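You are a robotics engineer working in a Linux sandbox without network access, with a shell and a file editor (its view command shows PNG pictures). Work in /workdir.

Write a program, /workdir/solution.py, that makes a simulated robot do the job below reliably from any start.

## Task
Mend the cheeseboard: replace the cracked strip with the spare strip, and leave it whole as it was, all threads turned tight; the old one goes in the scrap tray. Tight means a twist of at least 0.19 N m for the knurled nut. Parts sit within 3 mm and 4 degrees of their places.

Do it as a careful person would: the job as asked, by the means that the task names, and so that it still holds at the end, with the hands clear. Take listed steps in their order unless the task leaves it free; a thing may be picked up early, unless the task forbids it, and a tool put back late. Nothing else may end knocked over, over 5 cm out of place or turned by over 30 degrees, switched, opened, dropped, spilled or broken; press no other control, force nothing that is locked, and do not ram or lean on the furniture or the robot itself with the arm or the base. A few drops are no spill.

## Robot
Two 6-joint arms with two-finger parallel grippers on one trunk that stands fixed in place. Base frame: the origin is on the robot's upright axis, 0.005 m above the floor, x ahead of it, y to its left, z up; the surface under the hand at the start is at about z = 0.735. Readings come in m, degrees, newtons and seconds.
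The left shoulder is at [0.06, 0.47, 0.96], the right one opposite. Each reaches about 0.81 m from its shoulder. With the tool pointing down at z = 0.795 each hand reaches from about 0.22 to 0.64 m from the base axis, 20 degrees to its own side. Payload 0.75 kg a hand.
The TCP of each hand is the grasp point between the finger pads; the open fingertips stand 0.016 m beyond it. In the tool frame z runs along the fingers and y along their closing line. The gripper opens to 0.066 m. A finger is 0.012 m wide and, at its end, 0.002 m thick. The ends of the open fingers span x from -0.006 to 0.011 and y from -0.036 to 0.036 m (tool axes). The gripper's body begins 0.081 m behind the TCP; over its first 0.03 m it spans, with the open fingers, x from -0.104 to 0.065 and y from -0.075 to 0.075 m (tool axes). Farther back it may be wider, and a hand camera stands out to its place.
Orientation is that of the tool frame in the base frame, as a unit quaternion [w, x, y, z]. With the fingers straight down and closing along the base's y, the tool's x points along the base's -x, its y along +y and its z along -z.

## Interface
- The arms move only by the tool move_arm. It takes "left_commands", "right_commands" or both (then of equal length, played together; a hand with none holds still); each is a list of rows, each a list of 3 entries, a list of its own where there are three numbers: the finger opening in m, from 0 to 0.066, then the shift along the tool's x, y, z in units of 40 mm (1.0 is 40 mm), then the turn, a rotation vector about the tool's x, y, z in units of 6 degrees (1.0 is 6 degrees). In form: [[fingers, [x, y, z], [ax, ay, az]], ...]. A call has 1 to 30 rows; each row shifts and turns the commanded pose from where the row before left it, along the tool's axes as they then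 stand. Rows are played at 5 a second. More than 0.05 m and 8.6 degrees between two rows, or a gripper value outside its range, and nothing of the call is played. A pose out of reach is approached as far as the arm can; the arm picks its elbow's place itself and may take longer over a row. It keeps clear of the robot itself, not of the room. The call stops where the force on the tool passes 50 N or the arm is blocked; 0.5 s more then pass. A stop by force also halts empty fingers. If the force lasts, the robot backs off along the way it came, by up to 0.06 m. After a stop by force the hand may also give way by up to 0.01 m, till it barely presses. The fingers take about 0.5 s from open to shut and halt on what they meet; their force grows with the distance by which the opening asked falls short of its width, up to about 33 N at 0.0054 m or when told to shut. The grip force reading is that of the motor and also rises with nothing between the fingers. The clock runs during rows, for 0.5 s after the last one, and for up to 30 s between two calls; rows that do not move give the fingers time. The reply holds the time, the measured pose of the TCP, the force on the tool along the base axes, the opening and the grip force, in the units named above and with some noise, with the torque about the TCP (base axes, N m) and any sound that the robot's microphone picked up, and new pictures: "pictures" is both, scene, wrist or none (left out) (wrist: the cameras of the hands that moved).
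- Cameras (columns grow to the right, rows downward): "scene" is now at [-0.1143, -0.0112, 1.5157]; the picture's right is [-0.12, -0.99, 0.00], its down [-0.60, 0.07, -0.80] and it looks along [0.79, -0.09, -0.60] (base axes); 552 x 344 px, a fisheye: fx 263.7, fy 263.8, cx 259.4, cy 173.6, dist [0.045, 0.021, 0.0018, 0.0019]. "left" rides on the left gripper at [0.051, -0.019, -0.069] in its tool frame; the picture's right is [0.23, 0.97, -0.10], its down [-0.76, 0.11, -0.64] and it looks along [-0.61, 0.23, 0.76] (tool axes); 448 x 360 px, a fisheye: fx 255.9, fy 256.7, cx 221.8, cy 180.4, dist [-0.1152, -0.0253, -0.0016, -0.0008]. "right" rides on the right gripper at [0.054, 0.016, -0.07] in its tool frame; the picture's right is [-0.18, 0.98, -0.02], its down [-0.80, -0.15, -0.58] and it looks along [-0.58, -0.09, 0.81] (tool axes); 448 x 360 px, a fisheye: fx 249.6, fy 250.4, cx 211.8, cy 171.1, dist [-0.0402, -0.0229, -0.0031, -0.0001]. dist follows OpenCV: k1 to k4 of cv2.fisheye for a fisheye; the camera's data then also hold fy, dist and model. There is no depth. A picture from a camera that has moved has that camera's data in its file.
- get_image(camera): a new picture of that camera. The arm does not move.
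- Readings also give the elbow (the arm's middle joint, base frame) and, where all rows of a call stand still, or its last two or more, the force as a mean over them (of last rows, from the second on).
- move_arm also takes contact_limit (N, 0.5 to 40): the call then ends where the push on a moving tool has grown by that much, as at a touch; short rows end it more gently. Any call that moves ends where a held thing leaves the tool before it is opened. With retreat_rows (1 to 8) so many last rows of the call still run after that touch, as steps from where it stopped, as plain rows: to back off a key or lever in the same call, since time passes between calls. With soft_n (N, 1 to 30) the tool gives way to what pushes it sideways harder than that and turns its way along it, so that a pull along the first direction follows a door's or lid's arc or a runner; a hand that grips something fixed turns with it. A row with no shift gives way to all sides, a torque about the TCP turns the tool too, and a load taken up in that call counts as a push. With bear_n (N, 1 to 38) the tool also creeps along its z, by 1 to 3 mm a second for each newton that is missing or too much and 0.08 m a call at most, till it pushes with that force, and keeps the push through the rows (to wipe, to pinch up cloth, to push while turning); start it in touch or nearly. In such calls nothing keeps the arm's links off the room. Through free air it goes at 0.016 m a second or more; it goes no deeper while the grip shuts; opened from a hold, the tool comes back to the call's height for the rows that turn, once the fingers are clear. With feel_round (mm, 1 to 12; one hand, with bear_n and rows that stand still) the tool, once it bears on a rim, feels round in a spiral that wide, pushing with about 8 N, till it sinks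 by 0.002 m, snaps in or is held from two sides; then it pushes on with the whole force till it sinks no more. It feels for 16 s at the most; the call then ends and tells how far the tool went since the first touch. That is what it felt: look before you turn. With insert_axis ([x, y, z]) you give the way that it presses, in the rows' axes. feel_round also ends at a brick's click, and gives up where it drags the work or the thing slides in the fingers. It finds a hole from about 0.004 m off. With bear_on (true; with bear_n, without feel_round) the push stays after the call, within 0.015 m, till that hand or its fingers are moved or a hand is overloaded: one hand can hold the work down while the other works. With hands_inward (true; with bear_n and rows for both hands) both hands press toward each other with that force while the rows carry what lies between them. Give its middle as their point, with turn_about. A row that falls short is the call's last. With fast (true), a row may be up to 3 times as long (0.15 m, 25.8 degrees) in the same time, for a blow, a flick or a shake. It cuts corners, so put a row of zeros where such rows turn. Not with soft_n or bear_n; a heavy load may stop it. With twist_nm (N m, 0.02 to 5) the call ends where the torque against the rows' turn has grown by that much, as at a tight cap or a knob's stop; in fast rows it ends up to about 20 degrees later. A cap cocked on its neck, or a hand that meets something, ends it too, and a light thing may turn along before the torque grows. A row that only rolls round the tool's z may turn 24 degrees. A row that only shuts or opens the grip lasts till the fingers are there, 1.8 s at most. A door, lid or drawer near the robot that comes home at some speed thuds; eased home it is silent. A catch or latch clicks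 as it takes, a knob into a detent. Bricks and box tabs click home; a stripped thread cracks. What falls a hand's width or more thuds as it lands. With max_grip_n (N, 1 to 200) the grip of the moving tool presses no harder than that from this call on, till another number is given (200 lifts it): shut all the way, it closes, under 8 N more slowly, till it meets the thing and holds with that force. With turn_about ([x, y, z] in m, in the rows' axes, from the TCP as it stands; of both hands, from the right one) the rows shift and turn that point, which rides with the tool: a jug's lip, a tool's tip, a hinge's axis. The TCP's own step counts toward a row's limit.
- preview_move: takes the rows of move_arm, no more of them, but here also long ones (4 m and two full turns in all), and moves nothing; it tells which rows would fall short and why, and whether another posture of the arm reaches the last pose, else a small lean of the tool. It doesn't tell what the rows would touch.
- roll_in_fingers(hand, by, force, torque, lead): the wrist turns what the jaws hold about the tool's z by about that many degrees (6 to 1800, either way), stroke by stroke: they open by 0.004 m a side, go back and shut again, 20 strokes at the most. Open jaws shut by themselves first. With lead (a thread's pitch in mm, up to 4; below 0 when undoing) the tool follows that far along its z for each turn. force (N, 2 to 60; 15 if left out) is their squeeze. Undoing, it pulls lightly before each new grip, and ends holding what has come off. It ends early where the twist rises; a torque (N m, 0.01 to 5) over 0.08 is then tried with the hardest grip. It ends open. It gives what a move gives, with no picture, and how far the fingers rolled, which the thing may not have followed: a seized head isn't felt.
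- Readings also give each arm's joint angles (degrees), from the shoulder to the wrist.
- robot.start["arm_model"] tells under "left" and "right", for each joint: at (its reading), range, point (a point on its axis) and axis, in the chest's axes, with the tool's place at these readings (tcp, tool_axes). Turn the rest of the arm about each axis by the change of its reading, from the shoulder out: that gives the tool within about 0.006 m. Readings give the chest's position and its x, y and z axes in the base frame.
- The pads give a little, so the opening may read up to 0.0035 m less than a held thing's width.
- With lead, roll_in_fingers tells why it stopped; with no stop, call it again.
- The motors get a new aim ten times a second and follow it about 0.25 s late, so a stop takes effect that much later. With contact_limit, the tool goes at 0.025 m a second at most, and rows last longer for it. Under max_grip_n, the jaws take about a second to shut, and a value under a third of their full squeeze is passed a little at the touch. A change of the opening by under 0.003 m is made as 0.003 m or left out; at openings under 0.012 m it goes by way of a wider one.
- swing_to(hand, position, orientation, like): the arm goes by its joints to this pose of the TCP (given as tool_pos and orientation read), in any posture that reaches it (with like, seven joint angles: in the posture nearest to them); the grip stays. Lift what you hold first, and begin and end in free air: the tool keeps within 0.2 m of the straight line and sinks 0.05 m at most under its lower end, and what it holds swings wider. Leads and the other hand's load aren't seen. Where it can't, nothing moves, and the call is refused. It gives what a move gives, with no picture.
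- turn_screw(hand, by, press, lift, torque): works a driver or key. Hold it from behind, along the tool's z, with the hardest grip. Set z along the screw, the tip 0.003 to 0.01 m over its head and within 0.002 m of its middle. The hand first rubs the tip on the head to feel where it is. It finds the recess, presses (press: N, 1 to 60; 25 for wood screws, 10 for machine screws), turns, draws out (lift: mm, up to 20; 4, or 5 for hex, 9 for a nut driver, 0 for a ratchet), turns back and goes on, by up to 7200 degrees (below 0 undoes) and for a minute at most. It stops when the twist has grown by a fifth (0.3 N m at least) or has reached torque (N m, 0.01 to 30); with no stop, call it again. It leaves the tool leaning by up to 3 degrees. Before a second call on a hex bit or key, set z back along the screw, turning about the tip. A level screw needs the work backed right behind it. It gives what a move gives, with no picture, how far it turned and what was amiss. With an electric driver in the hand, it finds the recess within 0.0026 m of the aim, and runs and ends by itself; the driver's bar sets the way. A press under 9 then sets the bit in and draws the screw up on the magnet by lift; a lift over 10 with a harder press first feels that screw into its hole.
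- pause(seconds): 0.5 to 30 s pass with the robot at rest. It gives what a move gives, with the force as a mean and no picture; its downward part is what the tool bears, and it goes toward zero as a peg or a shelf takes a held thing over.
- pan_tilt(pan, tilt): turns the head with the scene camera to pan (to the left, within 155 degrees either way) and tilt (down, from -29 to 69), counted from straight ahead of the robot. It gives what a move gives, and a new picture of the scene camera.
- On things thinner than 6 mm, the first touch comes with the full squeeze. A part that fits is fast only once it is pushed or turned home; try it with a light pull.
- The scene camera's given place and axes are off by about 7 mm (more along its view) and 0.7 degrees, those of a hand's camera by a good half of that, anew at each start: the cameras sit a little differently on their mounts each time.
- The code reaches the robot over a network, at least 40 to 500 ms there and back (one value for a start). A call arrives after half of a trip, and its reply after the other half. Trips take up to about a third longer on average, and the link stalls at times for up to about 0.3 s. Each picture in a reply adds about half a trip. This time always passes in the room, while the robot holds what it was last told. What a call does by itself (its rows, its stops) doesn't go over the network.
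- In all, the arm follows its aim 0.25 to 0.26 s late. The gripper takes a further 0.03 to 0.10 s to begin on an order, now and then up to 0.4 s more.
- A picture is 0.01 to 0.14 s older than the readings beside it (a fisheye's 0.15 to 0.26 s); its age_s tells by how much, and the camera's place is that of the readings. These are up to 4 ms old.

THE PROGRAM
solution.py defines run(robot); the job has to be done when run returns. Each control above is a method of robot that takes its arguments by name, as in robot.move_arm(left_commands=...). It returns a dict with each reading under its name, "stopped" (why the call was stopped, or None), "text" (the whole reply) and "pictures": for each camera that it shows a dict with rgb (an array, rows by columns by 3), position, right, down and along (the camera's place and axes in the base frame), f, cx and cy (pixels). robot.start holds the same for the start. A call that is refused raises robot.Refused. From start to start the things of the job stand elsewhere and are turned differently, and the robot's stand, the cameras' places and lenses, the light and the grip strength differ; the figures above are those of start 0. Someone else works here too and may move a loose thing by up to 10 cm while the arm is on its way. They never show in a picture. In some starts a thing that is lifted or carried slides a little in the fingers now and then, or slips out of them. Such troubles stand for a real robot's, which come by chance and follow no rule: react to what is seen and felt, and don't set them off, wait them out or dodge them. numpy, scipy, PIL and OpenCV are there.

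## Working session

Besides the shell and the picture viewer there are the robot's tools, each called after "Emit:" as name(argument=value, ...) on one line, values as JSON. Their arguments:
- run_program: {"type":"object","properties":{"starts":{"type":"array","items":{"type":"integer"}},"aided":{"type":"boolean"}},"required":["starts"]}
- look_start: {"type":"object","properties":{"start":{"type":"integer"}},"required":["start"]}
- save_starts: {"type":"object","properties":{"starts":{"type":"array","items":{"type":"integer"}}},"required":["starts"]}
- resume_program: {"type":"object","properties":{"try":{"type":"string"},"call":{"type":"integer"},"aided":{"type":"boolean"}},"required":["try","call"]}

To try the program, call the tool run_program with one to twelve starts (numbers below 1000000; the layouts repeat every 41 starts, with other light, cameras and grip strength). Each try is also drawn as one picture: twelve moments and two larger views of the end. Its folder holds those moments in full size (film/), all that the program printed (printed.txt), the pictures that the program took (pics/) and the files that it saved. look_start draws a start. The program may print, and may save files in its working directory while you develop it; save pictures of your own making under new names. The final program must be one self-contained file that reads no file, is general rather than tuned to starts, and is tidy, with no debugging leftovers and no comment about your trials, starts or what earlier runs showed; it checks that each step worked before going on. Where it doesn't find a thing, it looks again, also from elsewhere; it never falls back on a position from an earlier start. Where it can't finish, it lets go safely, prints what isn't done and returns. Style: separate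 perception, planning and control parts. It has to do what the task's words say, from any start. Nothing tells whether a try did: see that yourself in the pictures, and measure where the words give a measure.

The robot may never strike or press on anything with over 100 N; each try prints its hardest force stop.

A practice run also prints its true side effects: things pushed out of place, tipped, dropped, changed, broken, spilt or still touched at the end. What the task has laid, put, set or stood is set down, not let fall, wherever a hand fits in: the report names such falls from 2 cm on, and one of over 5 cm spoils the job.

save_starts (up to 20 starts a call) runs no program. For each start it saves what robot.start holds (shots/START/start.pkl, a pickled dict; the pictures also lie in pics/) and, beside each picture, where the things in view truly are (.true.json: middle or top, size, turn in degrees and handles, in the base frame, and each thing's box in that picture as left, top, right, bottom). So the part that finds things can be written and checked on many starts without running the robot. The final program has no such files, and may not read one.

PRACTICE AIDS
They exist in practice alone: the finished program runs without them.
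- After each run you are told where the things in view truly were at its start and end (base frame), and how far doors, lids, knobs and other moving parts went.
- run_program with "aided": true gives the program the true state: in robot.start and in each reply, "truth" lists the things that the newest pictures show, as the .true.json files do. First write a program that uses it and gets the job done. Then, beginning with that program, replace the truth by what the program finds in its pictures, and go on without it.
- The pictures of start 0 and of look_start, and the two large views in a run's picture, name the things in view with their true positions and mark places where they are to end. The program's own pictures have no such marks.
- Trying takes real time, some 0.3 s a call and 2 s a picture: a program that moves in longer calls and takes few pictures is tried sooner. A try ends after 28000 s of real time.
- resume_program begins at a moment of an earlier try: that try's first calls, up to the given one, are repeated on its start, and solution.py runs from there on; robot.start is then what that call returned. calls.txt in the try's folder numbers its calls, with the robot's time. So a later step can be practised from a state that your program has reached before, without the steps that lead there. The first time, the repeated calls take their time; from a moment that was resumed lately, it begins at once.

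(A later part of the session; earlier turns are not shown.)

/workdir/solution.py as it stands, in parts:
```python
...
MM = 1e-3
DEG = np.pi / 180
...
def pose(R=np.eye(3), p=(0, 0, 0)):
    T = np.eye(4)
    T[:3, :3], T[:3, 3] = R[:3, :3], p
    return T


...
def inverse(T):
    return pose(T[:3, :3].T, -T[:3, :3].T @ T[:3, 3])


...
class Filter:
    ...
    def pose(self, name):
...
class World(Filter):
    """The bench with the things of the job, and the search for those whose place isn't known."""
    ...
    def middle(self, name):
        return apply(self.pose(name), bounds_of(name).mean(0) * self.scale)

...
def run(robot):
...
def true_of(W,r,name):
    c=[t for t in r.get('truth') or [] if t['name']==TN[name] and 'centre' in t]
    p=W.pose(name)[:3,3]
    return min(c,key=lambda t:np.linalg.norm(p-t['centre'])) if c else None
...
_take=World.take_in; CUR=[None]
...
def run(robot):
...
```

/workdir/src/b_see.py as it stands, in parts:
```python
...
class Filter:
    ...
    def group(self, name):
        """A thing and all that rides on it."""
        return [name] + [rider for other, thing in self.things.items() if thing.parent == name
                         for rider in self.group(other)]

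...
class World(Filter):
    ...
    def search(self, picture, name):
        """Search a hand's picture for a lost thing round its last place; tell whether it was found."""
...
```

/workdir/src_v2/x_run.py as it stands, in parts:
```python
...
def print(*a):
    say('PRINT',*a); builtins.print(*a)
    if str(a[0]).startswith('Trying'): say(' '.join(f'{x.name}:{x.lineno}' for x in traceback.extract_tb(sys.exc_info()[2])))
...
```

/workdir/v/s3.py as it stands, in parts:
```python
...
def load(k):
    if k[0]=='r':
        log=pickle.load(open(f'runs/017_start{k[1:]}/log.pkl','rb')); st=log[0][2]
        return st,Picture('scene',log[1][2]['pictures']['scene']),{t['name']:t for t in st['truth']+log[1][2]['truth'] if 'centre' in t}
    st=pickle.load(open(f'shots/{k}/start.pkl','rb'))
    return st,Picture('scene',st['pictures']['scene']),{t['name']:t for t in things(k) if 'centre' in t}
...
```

View /workdir/runs/025_start9/o565.jpg

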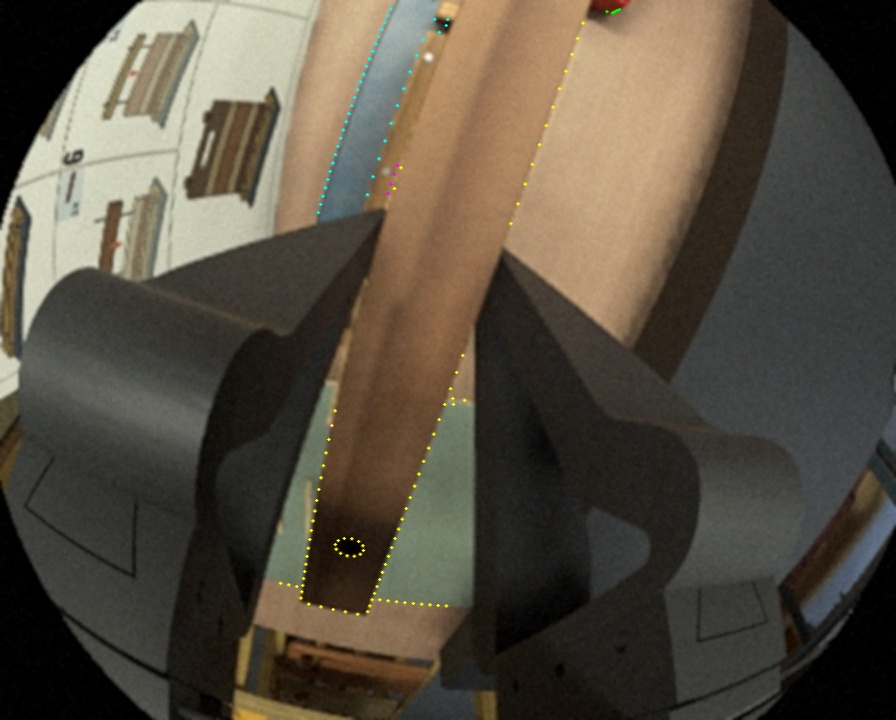

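```bash
cd /workdir; sed -n 188,222p runs/025_start9/out.txt | cut -c1-170; python3 - <<'E'
import pickle
log=pickle.load(open('/workdir/runs/025_start9/log.pkl','rb'))
for t in log[396][2]['truth']: print(t)
E
cat replay.py; cat v/d9.py
```

```text
365 t 926 lookl 0.6s  cradle:0.49 maple:0.55 handle:0.59 near n:0.22 | hold [  4.55  -0.01 -14.01  -0.03 -12.62   0.04]
      truth maple d[-1.  0. -3.] tilt1 yaw-88.0
365 down [0.5  0.26 5.03] | F [1.0, 0.0, 2.1] [0.17, 0.14, -0.02] w 21.80
372 t 938 lookl 0.2s  cradle:0.61 mat:0.40 handle:0.59 near n:0.37 
=== step 8 fit_strip handle call 372 t 937.80
374 t 945 lookl 0.1s ('handle',) mat:0.59 handle:0.67 
376 t 948 lookl 0.2s ('handle',) mat:0.64 handle:0.63 
378 t 952 lookl 0.1s  handle:0.64 
381 t 956 lookl 0.5s  handle:0.65 | hold [  5.52   0.16 -10.69  -0.04 -11.68   0.06]
      truth handle d[-1.  1. -2.] tilt0 yaw-82.0
383 t 963 lookl 0.6s ('cradle',) cradle:0.84 handle:0.78 | hold [  6.14  -0.03  -6.32  -0.47 -10.77  -0.35]
      truth handle d[-1.  1. -3.] tilt3 yaw-86.0
386 t 969 lookl 0.4s  cradle:0.79 handle:0.74 | hold [  6.15  -0.02  -6.18  -0.48 -10.81  -0.32]
      truth handle d[-2.  1. -4.] tilt1 yaw-87.0
386 aim [ 1.47 -0.2   0.79  2.1  -0.17  1.19] | F [0.7, -0.8, 2.7] [0.19, 0.1, 0.01] w 21.50
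388 t 973 lookl 0.5s  cradle:0.77 handle:0.73 | hold [  6.22  -0.01  -6.16  -0.47 -10.82  -0.29]
      truth handle d[-1.  1. -3.] tilt1 yaw-88.0
388 aim [ 0.58  0.4   0.11 -0.    0.38 -0.36] | F [0.2, -0.4, 1.9] [0.18, 0.1, 0.01] w 21.50
390 t 978 lookl 0.5s  cradle:0.78 handle:0.74 | hold [  6.25   0.    -6.06  -0.5  -10.87  -0.27]
      truth handle d[-1.  1. -3.] tilt1 yaw-87.0
390 aim [-1.    0.35 -0.66 -0.7   0.36 -1.05] | F [1.0, 0.1, 2.2] [0.19, 0.13, 0.0] w 21.50
392 t 982 lookl 0.4s  cradle:0.78 handle:0.73 | hold [  6.14   0.01  -6.07  -0.51 -10.94  -0.24]
      truth handle d[-2.  0. -4.] tilt1 yaw-87.0
392 aim [ 1.08 -0.5   0.99  1.33 -0.49  0.57] | F [0.4, -0.8, 2.2] [0.21, 0.14, -0.01] w 21.50
394 t 986 lookl 0.5s  cradle:0.79 handle:0.74 | hold [  6.07   0.03  -5.89  -0.49 -10.99  -0.23]
      truth handle d[-2.  1. -4.] tilt1 yaw-87.0
394 aim [0.86 0.24 0.08 1.2  0.25 0.03] | F [0.9, -0.6, 1.8] [0.18, 0.1, -0.03] w 21.50
396 t 991 lookl 0.5s  cradle:0.79 handle:0.74 | hold [  6.11   0.04  -5.82  -0.52 -11.04  -0.21]
      truth handle d[-1.  1. -4.] tilt1 yaw-87.0
396 aim [-0.33 -0.39 -0.19 -0.37 -0.39 -0.39] | F [0.1, -0.6, 1.8] [0.2, 0.1, -0.02] w 21.50
398 t 994 lookl 0.4s  cradle:0.79 handle:0.73 | hold [  6.13   0.06  -5.98  -0.48 -11.49  -0.15]
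      truth handle d[-1.  1. -4.] tilt1 yaw-87.0
398 depths [1.04 1.13] | F [2.5, -2.2, 13.9] [0.26, 0.13, -0.02] w 21.50
401 t 1000 lookl 0.4s  cradle:0.79 handle:0.74 | hold [  6.14   0.07  -5.77  -0.45 -11.58  -0.12]
      truth handle d[-1.  1. -4.] tilt1 yaw-87.0
{'name': 'rod strip', 'centre': [0.372, 0.089, 0.854], 'size': [0.224, 0.022, 0.194], 'yaw': -88.0, 'tilt': 0, 'foot_top_z': [0.757, 0.951]}
{'name': 'padauk board strip', 'centre': [0.373, 0.089, 0.795], 'size': [0.224, 0.022, 0.014], 'yaw': -88.0, 'tilt': 0, 'foot_top_z': [0.788, 0.802]}
{'name': 'maple board strip', 'centre': [0.373, 0.089, 0.815], 'size': [0.224, 0.022, 0.026], 'yaw': -88.0, 'tilt': 0, 'foot_top_z': [0.802, 0.828]}
{'name': 'spare strip', 'centre': [0.372, 0.089, 0.849], 'size': [0.224, 0.022, 0.041], 'yaw': -88.0, 'tilt': 0, 'foot_top_z': [0.828, 0.869]}
{'name': 'maple board strip', 'centre': [0.372, 0.089, 0.882], 'size': [0.224, 0.022, 0.026], 'yaw': -88.0, 'tilt': 0, 'foot_top_z': [0.869, 0.895]}
{'name': 'handle strip', 'centre': [0.369, 0.087, 0.977], 'size': [0.224, 0.022, 0.045], 'yaw': -87.0, 'tilt': 1, 'foot_top_z': [0.954, 1.0]}
{'name': 'knurled nut', 'centre': [0.307, 0.511, 0.76], 'size': [0.026, 0.026, 0.015], 'yaw': 100.0, 'tilt': 0, 'foot_top_z': [0.752, 0.767]}
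{'name': 'knurled nut', 'centre': [0.342, 0.284, 0.76], 'size': [0.026, 0.026, 0.015], 'yaw': -129.0, 'tilt': 0, 'foot_top_z': [0.752, 0.767]}
{'name': 'cracked strip', 'centre': [0.348, -0.226, 0.767], 'size': [0.224, 0.022, 0.041], 'yaw': -90.0, 'tilt': 0, 'foot_top_z': [0.747, 0.788]}
{'name': 'scrap tray', 'top': [0.35, -0.23, 0.747], 'size': [0.264, 0.112], 'yaw': -90.0}
{'name': 'board cradle', 'centre': [0.372, 0.09, 0.76], 'size': [0.264, 0.118, 0.035], 'yaw': -88.0, 'tilt': 0, 'foot_top_z': [0.743, 0.777]}
{'name': 'leaflet', 'centre': [0.582, 0.011, 0.876], 'size': [0.42, 0.193, 0.265], 'yaw': -81.0, 'tilt': 0, 'foot_top_z': [0.743, 1.008]}
{'name': 'scrap tray', 'centre': [0.35, -0.23, 0.763], 'size': [0.275, 0.122, 0.041], 'yaw': -90.0, 'tilt': 0, 'foot_top_z': [0.743, 0.784]}
{'name': 'repair parts board', 'centre': [0.3, 0.393, 0.751], 'size': [0.285, 0.285, 0.015], 'yaw': -81.0, 'tilt': 0, 'foot_top_z': [0.743, 0.758]}
"""re-run the job on logged replies (same code) to get the event list"""
import sys,os; sys.path.insert(0,'src')
import x_run,pickle
d=sys.argv[1]; log=pickle.load(open(f'runs/{d}/log.pkl','rb'))
class R:
    class Refused(Exception): pass
    start=log[0][2]; i=0
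    def __getattr__(s,n):
        def f(**k):
            s.i+=1; assert log[s.i][0]==n and set(k)==set(log[s.i][1]),s.i
            return log[s.i][2]
        return f
os.makedirs(f'v/rp_{d}',exist_ok=True); os.chdir(f'v/rp_{d}'); x_run.run(R()); os.system(f'cp events.pkl ../../runs/{d}/; cd ..; rm -r rp_{d}')
import sys,os; sys.path.insert(0,'/workdir/src')
import x_run,pickle,e_job,c_plan,builtins
from x_run import *
P=builtins.print
d='023_start9'; log=pickle.load(open(f'/workdir/runs/{d}/log.pkl','rb'))
class R:
    class Refused(Exception): pass
    start=log[0][2]; i=0
    def __getattr__(s,n):
        def f(**k):
            s.i+=1; assert log[s.i][0]==n and set(k)==set(log[s.i][1]),s.i
            return log[s.i][2]
        return f
f0=World.find
def find(W,p,name,tiles):
    if name=='cracked':
        pickle.dump((W,p,tiles),open('/workdir/v/d9.pkl','wb'))
        ims=[]
        for t,fav in W.guesses(p,name,tiles):
            t.observe(p,[name]); P(fav,t.support(p,name),t.off_seat(name)/MM,t.face(name)); ims.append(overlay(t,p,1))
        cv2.imwrite('/workdir/v/a.png',np.hstack(ims[:3])); os._exit(0)
    return f0(W,p,name,tiles)
World.find=find
os.chdir('/workdir/v/tmp'); x_run.run(R())
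```

```bash
cd /workdir; ls runs/025_start9 | grep -v "^o[0-9]"; cat v/ev.py | head -50; python3 - <<'E'
import pickle,numpy as np,re
for d in ('025_start9','025_start65','025_start78','025_start61','025_start49','025_start51'):
  log=pickle.load(open(f'/workdir/runs/{d}/log.pkl','rb')); name=None; acc={}; k=0
  offs=[(0,0),(0,0),(1.2,0),(-1.2,0),(0,1.2),(0,-1.2)]
  for l in open(f'/workdir/runs/{d}/out.txt'):
    if l.startswith('=== step'): name=l.split()[4] if 'fit_strip' in l else None; k=0
    if l.startswith('PRINT'): k=0
    if ' depths ' in l: k+=1
    if name and ' aim ' in l:
        n=int(l.split()[0]); m=np.array(re.search(r'\[(.*?)\]',l).group(1).split(),float)
        tr=log[n][2]['truth']; b=[t for t in tr if t['name']=='rod strip'][0]; h=max([t for t in tr if name in t['name']],key=lambda t:t['centre'][2])
        a=np.radians(b['yaw']); dd=(np.array(h['centre'])-b['centre'])[:2]*1000; loc=np.array([[np.cos(a),np.sin(a)],[-np.sin(a),np.cos(a)]])@dd
        acc.setdefault(name,[]).append(np.r_[loc-(m[:2]+m[3:5])/2-offs[k],h['tilt'],h['yaw']-b['yaw']])
  print(d,{k:(len(v),np.mean(v,0).round(1).tolist()) for k,v in acc.items()})
E
```

```text
calls.txt
checks.pkl
events.pkl
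film
film.png
log.pkl
out.txt
pics
printed.txt
solution.py
"""replay the World events of a run with the current perception code: RUN LAST [-o a,b,c overlays]"""
import sys,os; sys.path.insert(0,'src'); sys.path.insert(0,'.')
import x_run
from x_run import *
import builtins
def replay(d,last=9999,hook=None,first_print=0):
    log=pickle.load(open(f'runs/{d}/log.pkl','rb')); ev=pickle.load(open(f'runs/{d}/events.pkl','rb'))
    W=World(log[0][2]); cal=set()
    class R: start=log[0][2]
    CUR[0]=R; os.makedirs(f'v/{d}',exist_ok=True); os.chdir(f'v/{d}')
    tr={t['name']:t for _,_,r in log[:40][::-1] for t in r.get('truth') or [] if 'centre' in t}
    S=tr['handle strip']['size'][0]/.22 if tr else 0; Z=tr['scrap tray']['foot_top_z'][0] if tr else 0
    for n,op,a in ev:
        if n>last: break
        r=log[n][2]; W.read(r); R.log=log[:n+1]; R.n=n
        tr.update({t['name']:t for t in r.get('truth') or [] if 'centre' in t})
        if op=='spot': W.spot(Picture('scene',r['pictures']['scene']))
        elif op in('take_in','search'):
            c,held,tgs=a; tgs=[tgs] if isinstance(tgs,str) else tgs; tg=tgs[0] if tgs else None; p=Picture(c,r['pictures'][c])
            if c not in cal: W.fit_fingers(p); cal.add(c)
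            if hook: hook(n,W,p,held,tg)
            if tg:
                P=W.middle(tg); a0=apply(inverse(W.pose(c)),P); J=W.twists(tg)-W.twists(c); J=J[:3]+np.cross(J[3:].T,P).T; sd=np.sqrt(np.diag(J@W.cov@J.T))
            try:
                if tg=='mat' and 'spare' in W.lost: continue
                W.search(p,tg) if tg in W.lost else W.take_in(p,held,tgs)
                if tg=='spare' and 'mat' in W.lost and d<'023': W.search(p,'mat')
            except Trouble as e: say('TROUBLE',e)
            if tg:
                inn=W.pose(c)[:3,:3]@(apply(inverse(W.pose(c)),W.middle(tg))-a0)
                say('        inn',(inn/MM).round(1),'sd',(sd/MM).round(1),'s %.3f(%.3f) z %.1f'%(W.scale-S,np.sqrt(W.cov[0,0]),(W['bench'][0]-Z)/MM),*[f"{k[:2]}{((W.middle(k)-tr[TN[k]]['centre'])[:2]/MM).round()}" for k in ('tray','cradle','mat') if TN[k] in tr],(W[c+' zero']/DEG).round(1))
        elif op=='lay': k=a[0]; W.lay(k,W.middle(k),heading(W.pose(k)),W.face(k),spread(1,.5,.2,.7))
        elif op=='lose': W.lose(a[0]); W.fallen.add(a[0])
        elif op=='put_on_rods': W.put_on_rods(a[0],0 if a[1] is None else a[1]+W.off_seat(a[0])[2])
        elif op=='take_over': Hand(R,W,a[1]).take_over(a[0])
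    os.chdir('../..'); return W
if __name__=='__main__':
    replay(sys.argv[1],int(sys.argv[2])); open(f'v/{sys.argv[1]}/out.txt','w').write('\n'.join(OUT)+'\n')
025_start9 {'spare': (3, [1.2, 0.3, 1.0, -0.7]), 'maple': (16, [1.0, -2.7, 0.9, -0.8]), 'handle': (96, [1.2, -2.4, 1.0, 0.6])}
025_start65 {'spare': (3, [0.2, -1.0, 0.3, 0.0]), 'maple': (20, [-0.3, -2.7, 0.6, -0.7]), 'handle': (168, [1.6, 2.4, 1.8, 0.1])}
025_start78 {'spare': (2, [-1.9, -0.8, 1.0, 0.5]), 'maple': (22, [0.6, -1.5, 0.7, -0.4]), 'handle': (3, [-0.3, -0.7, 2.0, 0.0])}
025_start61 {'spare': (4, [-0.3, -1.5, 1.0, 0.2]), 'maple': (11, [0.6, -2.4, 0.9, 0.0]), 'handle': (2, [0.3, 0.5, 1.0, 0.0])}
025_start49 {'spare': (4, [-0.8, 0.7, 0.8, 0.2]), 'maple': (4, [-2.3, -2.1, 1.2, 0.0]), 'handle': (3, [-1.8, -0.5, 0.7, -0.3])}
025_start51 {'spare': (2, [-1.7, -2.4, 1.0, -1.0]), 'maple': (5, [0.6, -2.3, 1.0, -0.4]), 'handle': (2, [-0.6, -1.0, 1.0, -1.0])}
```

```bash
cd /workdir; python3 - <<'E'
import cv2,numpy as np,re
ims=[]
for d,nm in (('025_start9','maple'),('025_start9','handle'),('025_start65','maple'),('025_start65','handle')):
    on=False
    for l in open(f'runs/{d}/out.txt'):
        if l.startswith('=== step'): on='fit_strip '+nm in l
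        if on and "('cradle',)" in l and 'hold' in l: n=int(l.split()[0]); break
    print(d,nm,n); ims.append(cv2.imread(f'runs/{d}/o{n:03d}.jpg')[:,150:650])
cv2.imwrite('v/a.png',np.hstack(ims))
E
```

```text
025_start9 maple 293
025_start9 handle 383
025_start65 maple 356
025_start65 handle 430
```

View /workdir/v/a.png

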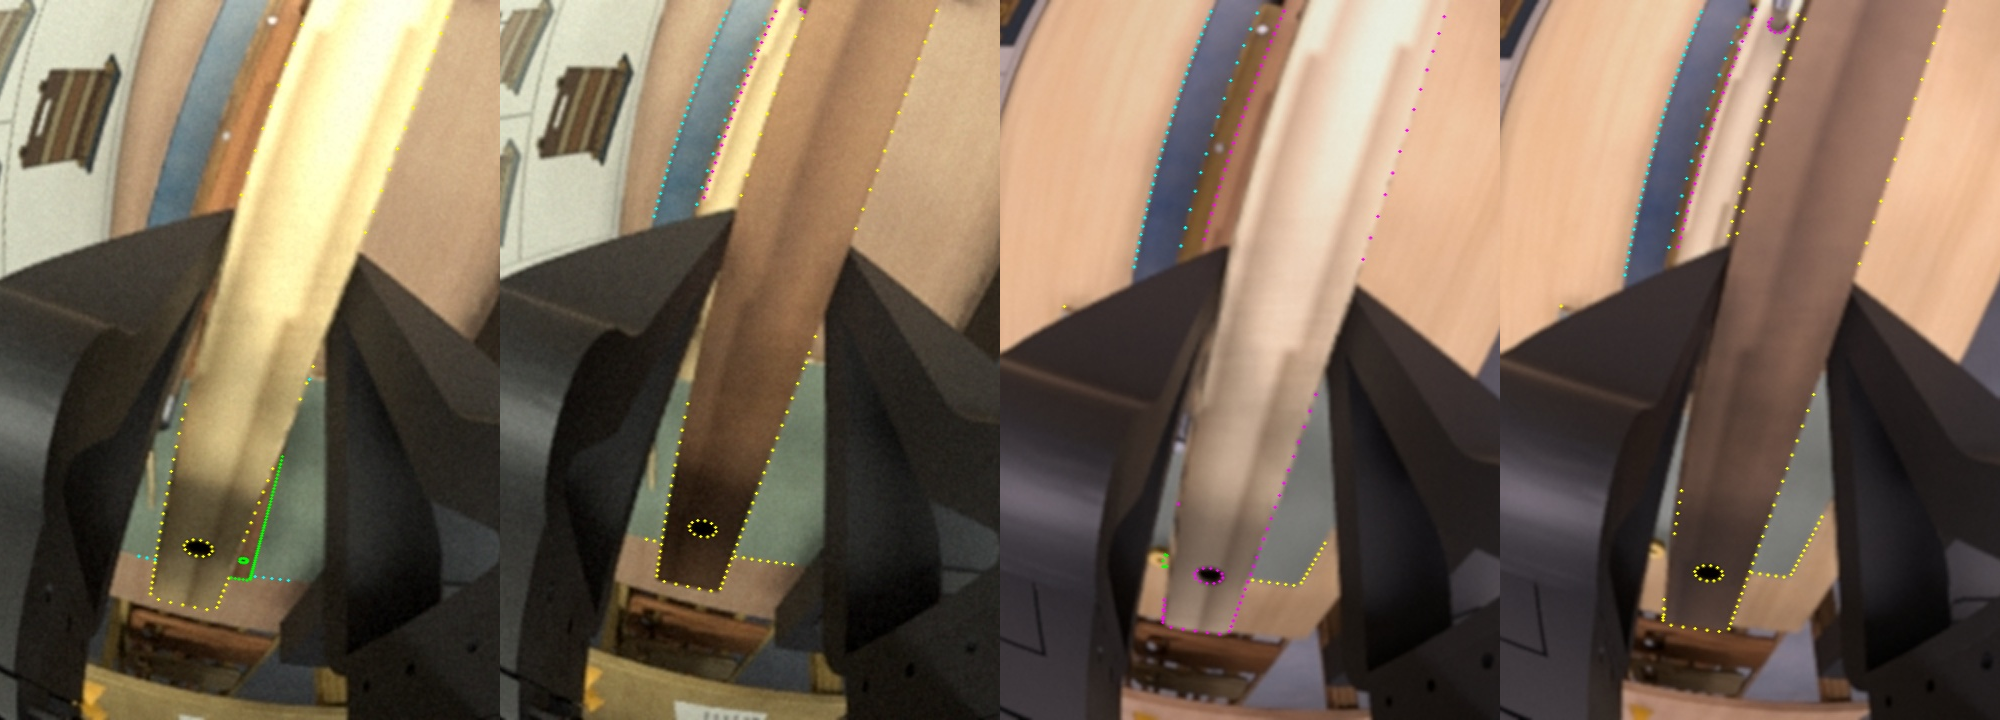

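```bash
cd /workdir; cat > v/rp.py <<'E'
"""replay a run with its own solution.py; hook(M) may patch the module"""
import sys,os,pickle,importlib.util,builtins
def load(d):
    sp=importlib.util.spec_from_file_location('sol',f'/workdir/runs/{d}/solution.py'); M=importlib.util.module_from_spec(sp); sys.modules['sol']=M; sp.loader.exec_module(M); return M
def replay(d,M,last=10**6):
    log=pickle.load(open(f'/workdir/runs/{d}/log.pkl','rb'))
    class R:
        class Refused(Exception): pass
        start=log[0][2]; i=0
        def __getattr__(s,n):
            def f(**k):
                s.i+=1
                if s.i>last: sys.stdout.flush(); os._exit(0)
                assert log[s.i][0]==n and set(k)==set(log[s.i][1]),s.i
                return log[s.i][2]
            return f
    os.chdir('/workdir/v/tmp'); M.run(R())
E
cat > v/b9.py <<'E'
import sys; sys.path.insert(0,'/workdir/v')
import rp,numpy as np
d=sys.argv[1]; M=rp.load(d); MM,DEG=M.MM,M.DEG; tr={}
def take(W,p,held,t=None):
    try: return M._take(W,p,held,t)
    finally:
        R=M.CUR[0]; r=R.log[-1][2]
        for k in ('cradle','board'): 
            x=M.true_of(W,r,k)
            if x: tr[k]=x
        if p.camera=='left' and np.linalg.norm((W.pose('left')-W.pose('board'))[:2,3])<.12 and R.n>int(sys.argv[2]):
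            h=M.true_of(W,r,held) if held else None
            print(R.n,(M.inverse(W.pose('board'))@W.pose('left'))[:3,3].round(3)*1000,*[k[0]+str(((W.middle(k)-tr[k]['centre'])[:2]/MM).round(1)) for k in tr],held,((W.middle(held)-h['centre'])/MM).round(1) if h else '','wob',(W['left wobble']/([MM]*3+[DEG]*3)).round(1),'lens',(W['left lens']/([MM]*3+[DEG]*3)).round(1),'bd',(W['board']/([MM]*3+[DEG]*3))[[0,1,3,5]].round(1),'zero',(W['left zero']/DEG).round(1))
M.World.take_in=take
rp.replay(d,M,int(sys.argv[3]))
E
OMP_NUM_THREADS=1 python3 v/b9.py 025_start9 0 400 | awk 'NR<4 || (NR<28 && NR%5==0) || (NR>=28 && NR<48) || NR%4==0' | sed 's/  */ /g'
```

```text
18 [-11. -1. 277.] c[-1. -2.] b[-0.9 -2. ] None wob [ 0. -0.1 0.2 0. -0. -0. ] lens [-0.1 1.2 -0.9 0. 0. 0. ] bd [ 0. 0.1 -0. -0.1] zero [-0.2 0.7 -0.5 0.5 0.9 0.6]
20 [ -9. -35. 254.] c[-1.1 -2. ] b[-1.1 -2.3] None wob [ 0.1 -0.1 0.2 0. -0. -0. ] lens [-0. 1.1 -0.9 -0. -0. -0. ] bd [ 0.3 0. -0. -0.1] zero [-0.2 0.8 -0.5 0.5 0.9 0.6]
23 [-78. -4. 246.] c[-0.8 -1.8] b[-1.3 -2. ] None wob [ 0. 0.4 -0.2 0. 0. 0. ] lens [-0. 1.2 -0.9 0. -0. 0. ] bd [ 0.2 -0.7 -0.1 -0. ] zero [-0.2 0.8 -0.5 0.6 0.9 0.5]
27 [-79. -4. 219.] c[-0.5 -1.7] b[-1.4 -1.9] None wob [-0. 0.4 -0.2 0. 0. 0. ] lens [ 0. 1.2 -1. 0. -0. 0. ] bd [ 0.1 -1.1 -0.1 -0. ] zero [-0.2 0.8 -0.5 0.6 0.9 0.5]
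32 [-79. -5. 221.] c[-0.3 -1.8] b[-1.2 -1.1] None wob [-0. 0.4 -0.3 0. 0. 0. ] lens [ 0. 1.2 -1. 0. -0. 0. ] bd [ 0.3 -1. -0.1 -0. ] zero [-0.2 0.8 -0.5 0.6 0.8 0.5]
47 [-80. -4. 223.] c[-0.2 -1.9] b[-1.3 -1.3] None wob [-0. 0.4 -0.2 0. 0. 0. ] lens [ 0. 1.3 -1. 0. -0. 0. ] bd [ 0.4 -1. 0. -0. ] zero [-0.2 0.8 -0.5 0.6 0.8 0.5]
57 [-79. -4. 226.] c[-0.2 -1.9] b[-1.3 -1.2] None wob [-0. 0.3 -0.2 0. 0. 0. ] lens [ 0. 1.3 -1. 0. -0. 0. ] bd [ 0.3 -0.9 0.1 -0.1] zero [-0.3 0.8 -0.5 0.6 0.8 0.5]
83 [ 77. -2. 214.] c[ 0.1 -2.3] b[-0.9 -1.4] None wob [ 0.3 0.1 -0.2 -0. -0. 0. ] lens [-0. 1.2 -1.1 -0. -0. -0. ] bd [ 0.1 -0.8 0.1 0.1] zero [-0.2 1.1 -0.9 0.6 0.9 0.7]
102 [ 78. -3. 220.] c[ 0.5 -2.3] b[-0.6 -1.7] None wob [ 0.3 0. -0.2 -0. -0. 0. ] lens [-0. 1.2 -1.1 -0. -0. -0. ] bd [-0.6 -1. 0.1 0. ] zero [-0.1 1.1 -0.9 0.6 0.9 0.7]
107 [ 78. -3. 222.] c[ 0.5 -2.3] b[-0.7 -1.5] None wob [ 0.3 0. -0.2 -0. -0. 0. ] lens [ 0. 1.2 -1.1 -0. -0. -0. ] bd [-0.9 -1.1 0.1 -0.1] zero [-0.1 1.1 -0.9 0.6 0.9 0.7]
127 [ 78. -3. 224.] c[ 0.7 -2.5] b[-0.6 -1.4] None wob [ 0.3 -0.1 -0.2 -0. -0. 0. ] lens [ 0. 1.1 -1.1 -0. -0. -0. ] bd [-1.2 -1.2 -0. -0.2] zero [-0.1 1.1 -0.9 0.5 0.9 0.8]
147 [ 78. -3. 226.] c[ 0.5 -2.6] b[-0.9 -1.6] None wob [ 0.3 -0.1 -0.2 -0. -0. 0. ] lens [ 0. 1.1 -1.1 -0.1 -0. -0. ] bd [-1.1 -1.4 -0. -0.2] zero [-0.1 1.1 -0.9 0.5 0.9 0.8]
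168 [ -5. -2. 268.] c[-1.1 -2.8] b[-1.9 -1. ] None wob [ 0.5 -0. -0. -0. -0.1 0. ] lens [-0. 1. -1. -0.2 -0. -0.1] bd [-1.8 -1.1 -0.2 -0.1] zero [-0.2 1. -0.8 0.4 1. 0.7]
186 [ -6. 0. 247.] c[-1.1 -2. ] b[-2.1 -0.9] None wob [-0.1 0. -0.1 -0. -0.1 0. ] lens [-0.1 0.9 -1. -0.2 -0. -0.1] bd [-1.2 -1.4 -0.2 0.1] zero [-0.2 1. -0.8 0.5 1. 0.7]
188 [ -5. -0. 154.] c[-1.1 -1.8] b[-1.9 -0.8] None wob [-0.1 -0.1 -0.2 -0. -0.1 -0. ] lens [-0.1 0.9 -1. -0.2 -0. -0.1] bd [-1.1 -1.1 -0.2 0.1] zero [-0.1 1. -0.8 0.5 1. 0.7]
192 [ -5. -0. 246.] c[-1.1 -1.8] b[-2.9 -0.8] maple [-1.5 -0.6 -2.2] wob [-0.1 -0.1 -0.1 -0. -0. 0. ] lens [-0. 0.9 -1. -0.2 -0. -0.1] bd [-1.1 -1.1 -0.2 0.1] zero [-0.1 1. -0.8 0.5 1. 0.7]
204 [ -7. -3. 261.] c[-1.3 -1.3] b[-2.3 -0.9] None wob [-0.1 -0.1 0.1 0. -0.1 0. ] lens [-0.1 0.9 -1.1 -0.2 -0. -0.1] bd [-0.5 -0.7 -0.4 0.1] zero [-0.2 0.9 -0.9 0.5 1. 0.8]
206 [ -7. 2. 124.] c[-1.5 -1.4] b[-2.4 -1. ] None wob [-0.2 -0.2 -0.1 -0. -0. 0. ] lens [-0.1 0.9 -1.1 -0.2 -0. -0.1] bd [-0.4 -0.4 -0.3 -0. ] zero [-0.2 0.9 -0.9 0.5 1. 0.8]
Trying again, as the cracked slipped out.
215 [ -2. -3. 266.] c[-1.5 -1.1] b[-1.4 -0.7] None wob [-0. -0.1 0.1 -0. -0. 0. ] lens [-0.1 0.9 -1.1 -0.2 -0. -0.1] bd [-0.4 -0.5 -0.3 -0. ] zero [-0.2 1. -0.9 0.5 1. 0.8]
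217 [ -3. -1. 127.] c[-1.7 -1. ] b[-1.7 -0.7] None wob [-0.1 -0.3 -0.2 -0. -0. 0. ] lens [-0.1 0.9 -1.1 -0.2 -0. -0.1] bd [-0.3 -0.6 -0.3 -0. ] zero [-0.2 1. -0.9 0.5 1. 0.8]
222 [ -4. -1. 261.] c[-1.7 -1. ] b[-1.7 -0.7] cracked [-1.6 0.1 -2.2] wob [-0. -0.1 -0.1 -0. -0. 0. ] lens [-0.1 0.9 -1.2 -0.2 -0. -0.1] bd [-0.3 -0.6 -0.3 -0. ] zero [-0.2 1. -0.9 0.5 1. 0.8]
224 [ 45. -107. 102.] c[-1.9 -1.1] b[-2.2 -0.8] cracked [-2.3 -1.1 -0.1] wob [ 0. -0.2 -0.5 -0. -0. -0. ] lens [-0. 0.9 -1.1 -0.2 -0. -0.1] bd [-0.3 -0.7 -0.3 -0.2] zero [-0.1 0.9 -0.9 0.4 1. 0.8]
231 [ 49. -108. 97.] c[-1.6 -1.4] b[-1.8 -1.1] None wob [ 0.2 -0.2 -0.6 -0.1 -0. -0. ] lens [-0. 0.8 -1.1 -0.3 -0. -0.1] bd [-0.3 -0.5 -0.2 -0.2] zero [-0.2 0.9 -1. 0.4 1. 0.8]
262 [ -4. -17. 264.] c[-1.2 -1.2] b[-1.9 -0.4] spare [-1.2 2. -2. ] wob [-0.1 -0. 0. -0. 0. 0. ] lens [ 0. 0.8 -1.1 -0.3 -0.1 -0.1] bd [-0.8 -0.7 -0. -0.2] zero [-0.1 0.8 -0.9 0.4 0.9 0.8]
265 [ -4. 1. 249.] c[-1. -1.2] b[-1.8 -0.4] spare [-1.8 0.5 -1. ] wob [-0.1 0. 0. -0. -0. 0. ] lens [ 0. 0.8 -1.1 -0.3 -0.1 -0.1] bd [-0.8 -0.8 -0. -0.3] zero [-0.1 0.8 -0.9 0.4 1. 0.8]
267 [ -3. -0. 248.] c[-0.9 -1.2] b[-1.7 -0.4] spare [-1.1 0.6 -1.2] wob [-0.1 0.1 0. -0. -0. 0. ] lens [ 0. 0.8 -1.1 -0.3 -0. -0.1] bd [-0.8 -0.8 -0. -0.3] zero [-0.1 0.8 -0.9 0.4 1. 0.8]
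269 [ -4. 0. 249.] c[-1. -1.2] b[-1.7 -0.4] spare [-1.7 0.9 -1. ] wob [-0.1 0. 0.1 -0. -0. 0. ] lens [ 0. 0.8 -1.1 -0.3 -0. -0.1] bd [-0.8 -0.8 -0. -0.3] zero [-0.1 0.8 -0.9 0.4 1. 0.8]
271 [ -5. 0. 238.] c[-1. -1.2] b[-1.8 -0.4] spare [-1.4 1. -0.7] wob [-0.1 0. 0.1 -0. -0. 0. ] lens [ 0. 0.8 -1.1 -0.3 -0. -0.1] bd [-0.8 -0.8 -0. -0.3] zero [-0.1 0.8 -0.9 0.4 1. 0.8]
273 [ -5. -0. 129.] c[-1.2 -1.2] b[-1.5 -0.9] spare [-1.7 0.2 -2.5] wob [-0.1 -0.3 0.2 -0. -0. 0. ] lens [-0. 0.8 -1.1 -0.3 -0. -0.1] bd [-0.4 -0.8 0.2 -0.1] zero [-0. 0.8 -0.9 0.4 1. 0.9]
280 [ -4. -1. 246.] c[-1.3 -0.9] b[-1.8 -0.9] None wob [-0. -0.1 0.2 -0. -0.1 0. ] lens [-0. 0.8 -1.1 -0.3 -0. -0.1] bd [-0.1 -0. 0.2 0.2] zero [-0.1 0.8 -1. 0.4 1. 0.9]
293 [ -6. -16. 250.] c[-1.3 -1. ] b[-1.8 -0.9] maple [-2.1 -0.2 -1. ] wob [ 0.1 0. -0. 0. -0. -0. ] lens [-0. 0.8 -1.1 -0.3 -0. -0.1] bd [-0.1 -0. 0.3 0.2] zero [-0.1 0.8 -0.9 0.4 0.9 0.8]
Trying again, as the cradle is not seen in its place.
319 [ -5. -11. 252.] c[-0.9 -1.8] b[-3. -1.5] maple [-1.6 -0.4 -1.8] wob [ 0.1 -0.2 -0. -0. -0. -0. ] lens [-0. 0.8 -1.2 -0.3 -0. -0.1] bd [-0.4 -1.4 0.4 -0.4] zero [-0.1 0.8 -0.9 0.4 0.9 0.9]
328 [ -5. 1. 234.] c[-1.4 -1.9] b[-3.2 -1.6] maple [-1.3 -0.4 -1.5] wob [ 0. -0.2 -0.1 -0. -0. 0. ] lens [-0. 0.7 -1.2 -0.3 -0. -0.1] bd [-0.3 -1.2 0.4 -0.4] zero [-0.1 0.8 -0.9 0.4 0.9 0.9]
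337 [ -3. -0. 236.] c[-1.7 -1.9] b[-4.5 -1.6] maple [-1.5 1.2 -2.6] wob [-0. -0.3 -0. -0.1 -0. 0. ] lens [-0. 0.7 -1.2 -0.3 -0. -0.1] bd [-0.3 -1.2 0.4 -0.4] zero [-0.1 0.8 -0.9 0.4 0.9 0.9]
346 [ -3. -0. 234.] c[-1.6 -1.8] b[-3.4 -0.6] maple [-1.1 0.2 -2.3] wob [-0. -0.3 0. -0.1 -0. 0. ] lens [-0. 0.7 -1.2 -0.3 -0. -0.1] bd [-0.3 -1.2 0.4 -0.4] zero [-0.1 0.8 -0.9 0.4 0.9 0.9]
355 [ -5. 1. 236.] c[-1.5 -1.3] b[-3.3 -0.3] maple [-1.4 0.5 -2.2] wob [ 0. -0.2 -0. -0.1 -0. -0. ] lens [-0. 0.7 -1.2 -0.3 -0. -0.1] bd [-0.1 -1.1 0.4 -0.4] zero [-0.1 0.8 -0.9 0.4 0.9 0.9]
363 [ -5. 1. 227.] c[-1.7 -1.2] b[-3.9 -0.3] maple [-1.3 -0.1 -2.5] wob [ 0. -0.2 0. -0.1 -0. -0. ] lens [-0. 0.7 -1.2 -0.3 -0. -0.1] bd [-0.1 -1.6 0.4 -0.1] zero [-0.1 0.8 -0.9 0.3 0.9 0.9]
386 [ -2. 2. 262.] c[-1.5 -0.7] b[-2.3 -0.9] handle [-1.9 0.9 -3.6] wob [-0.1 0. -0. 0. -0. 0. ] lens [-0. 0.7 -1.2 -0.3 -0. -0.1] bd [1.2 1. 1. 0.6] zero [-0.1 0.8 -0.8 0.4 0.8 0.9]
394 [ -2. 1. 262.] c[-1.2 -0.7] b[-1.8 -0.8] handle [-2. 1.3 -3.5] wob [-0.1 0.1 -0. 0. -0. 0. ] lens [-0. 0.7 -1.2 -0.3 -0. -0.1] bd [1.1 1.1 1. 0.7] zero [-0.1 0.8 -0.8 0.4 0.8 0.9]
```

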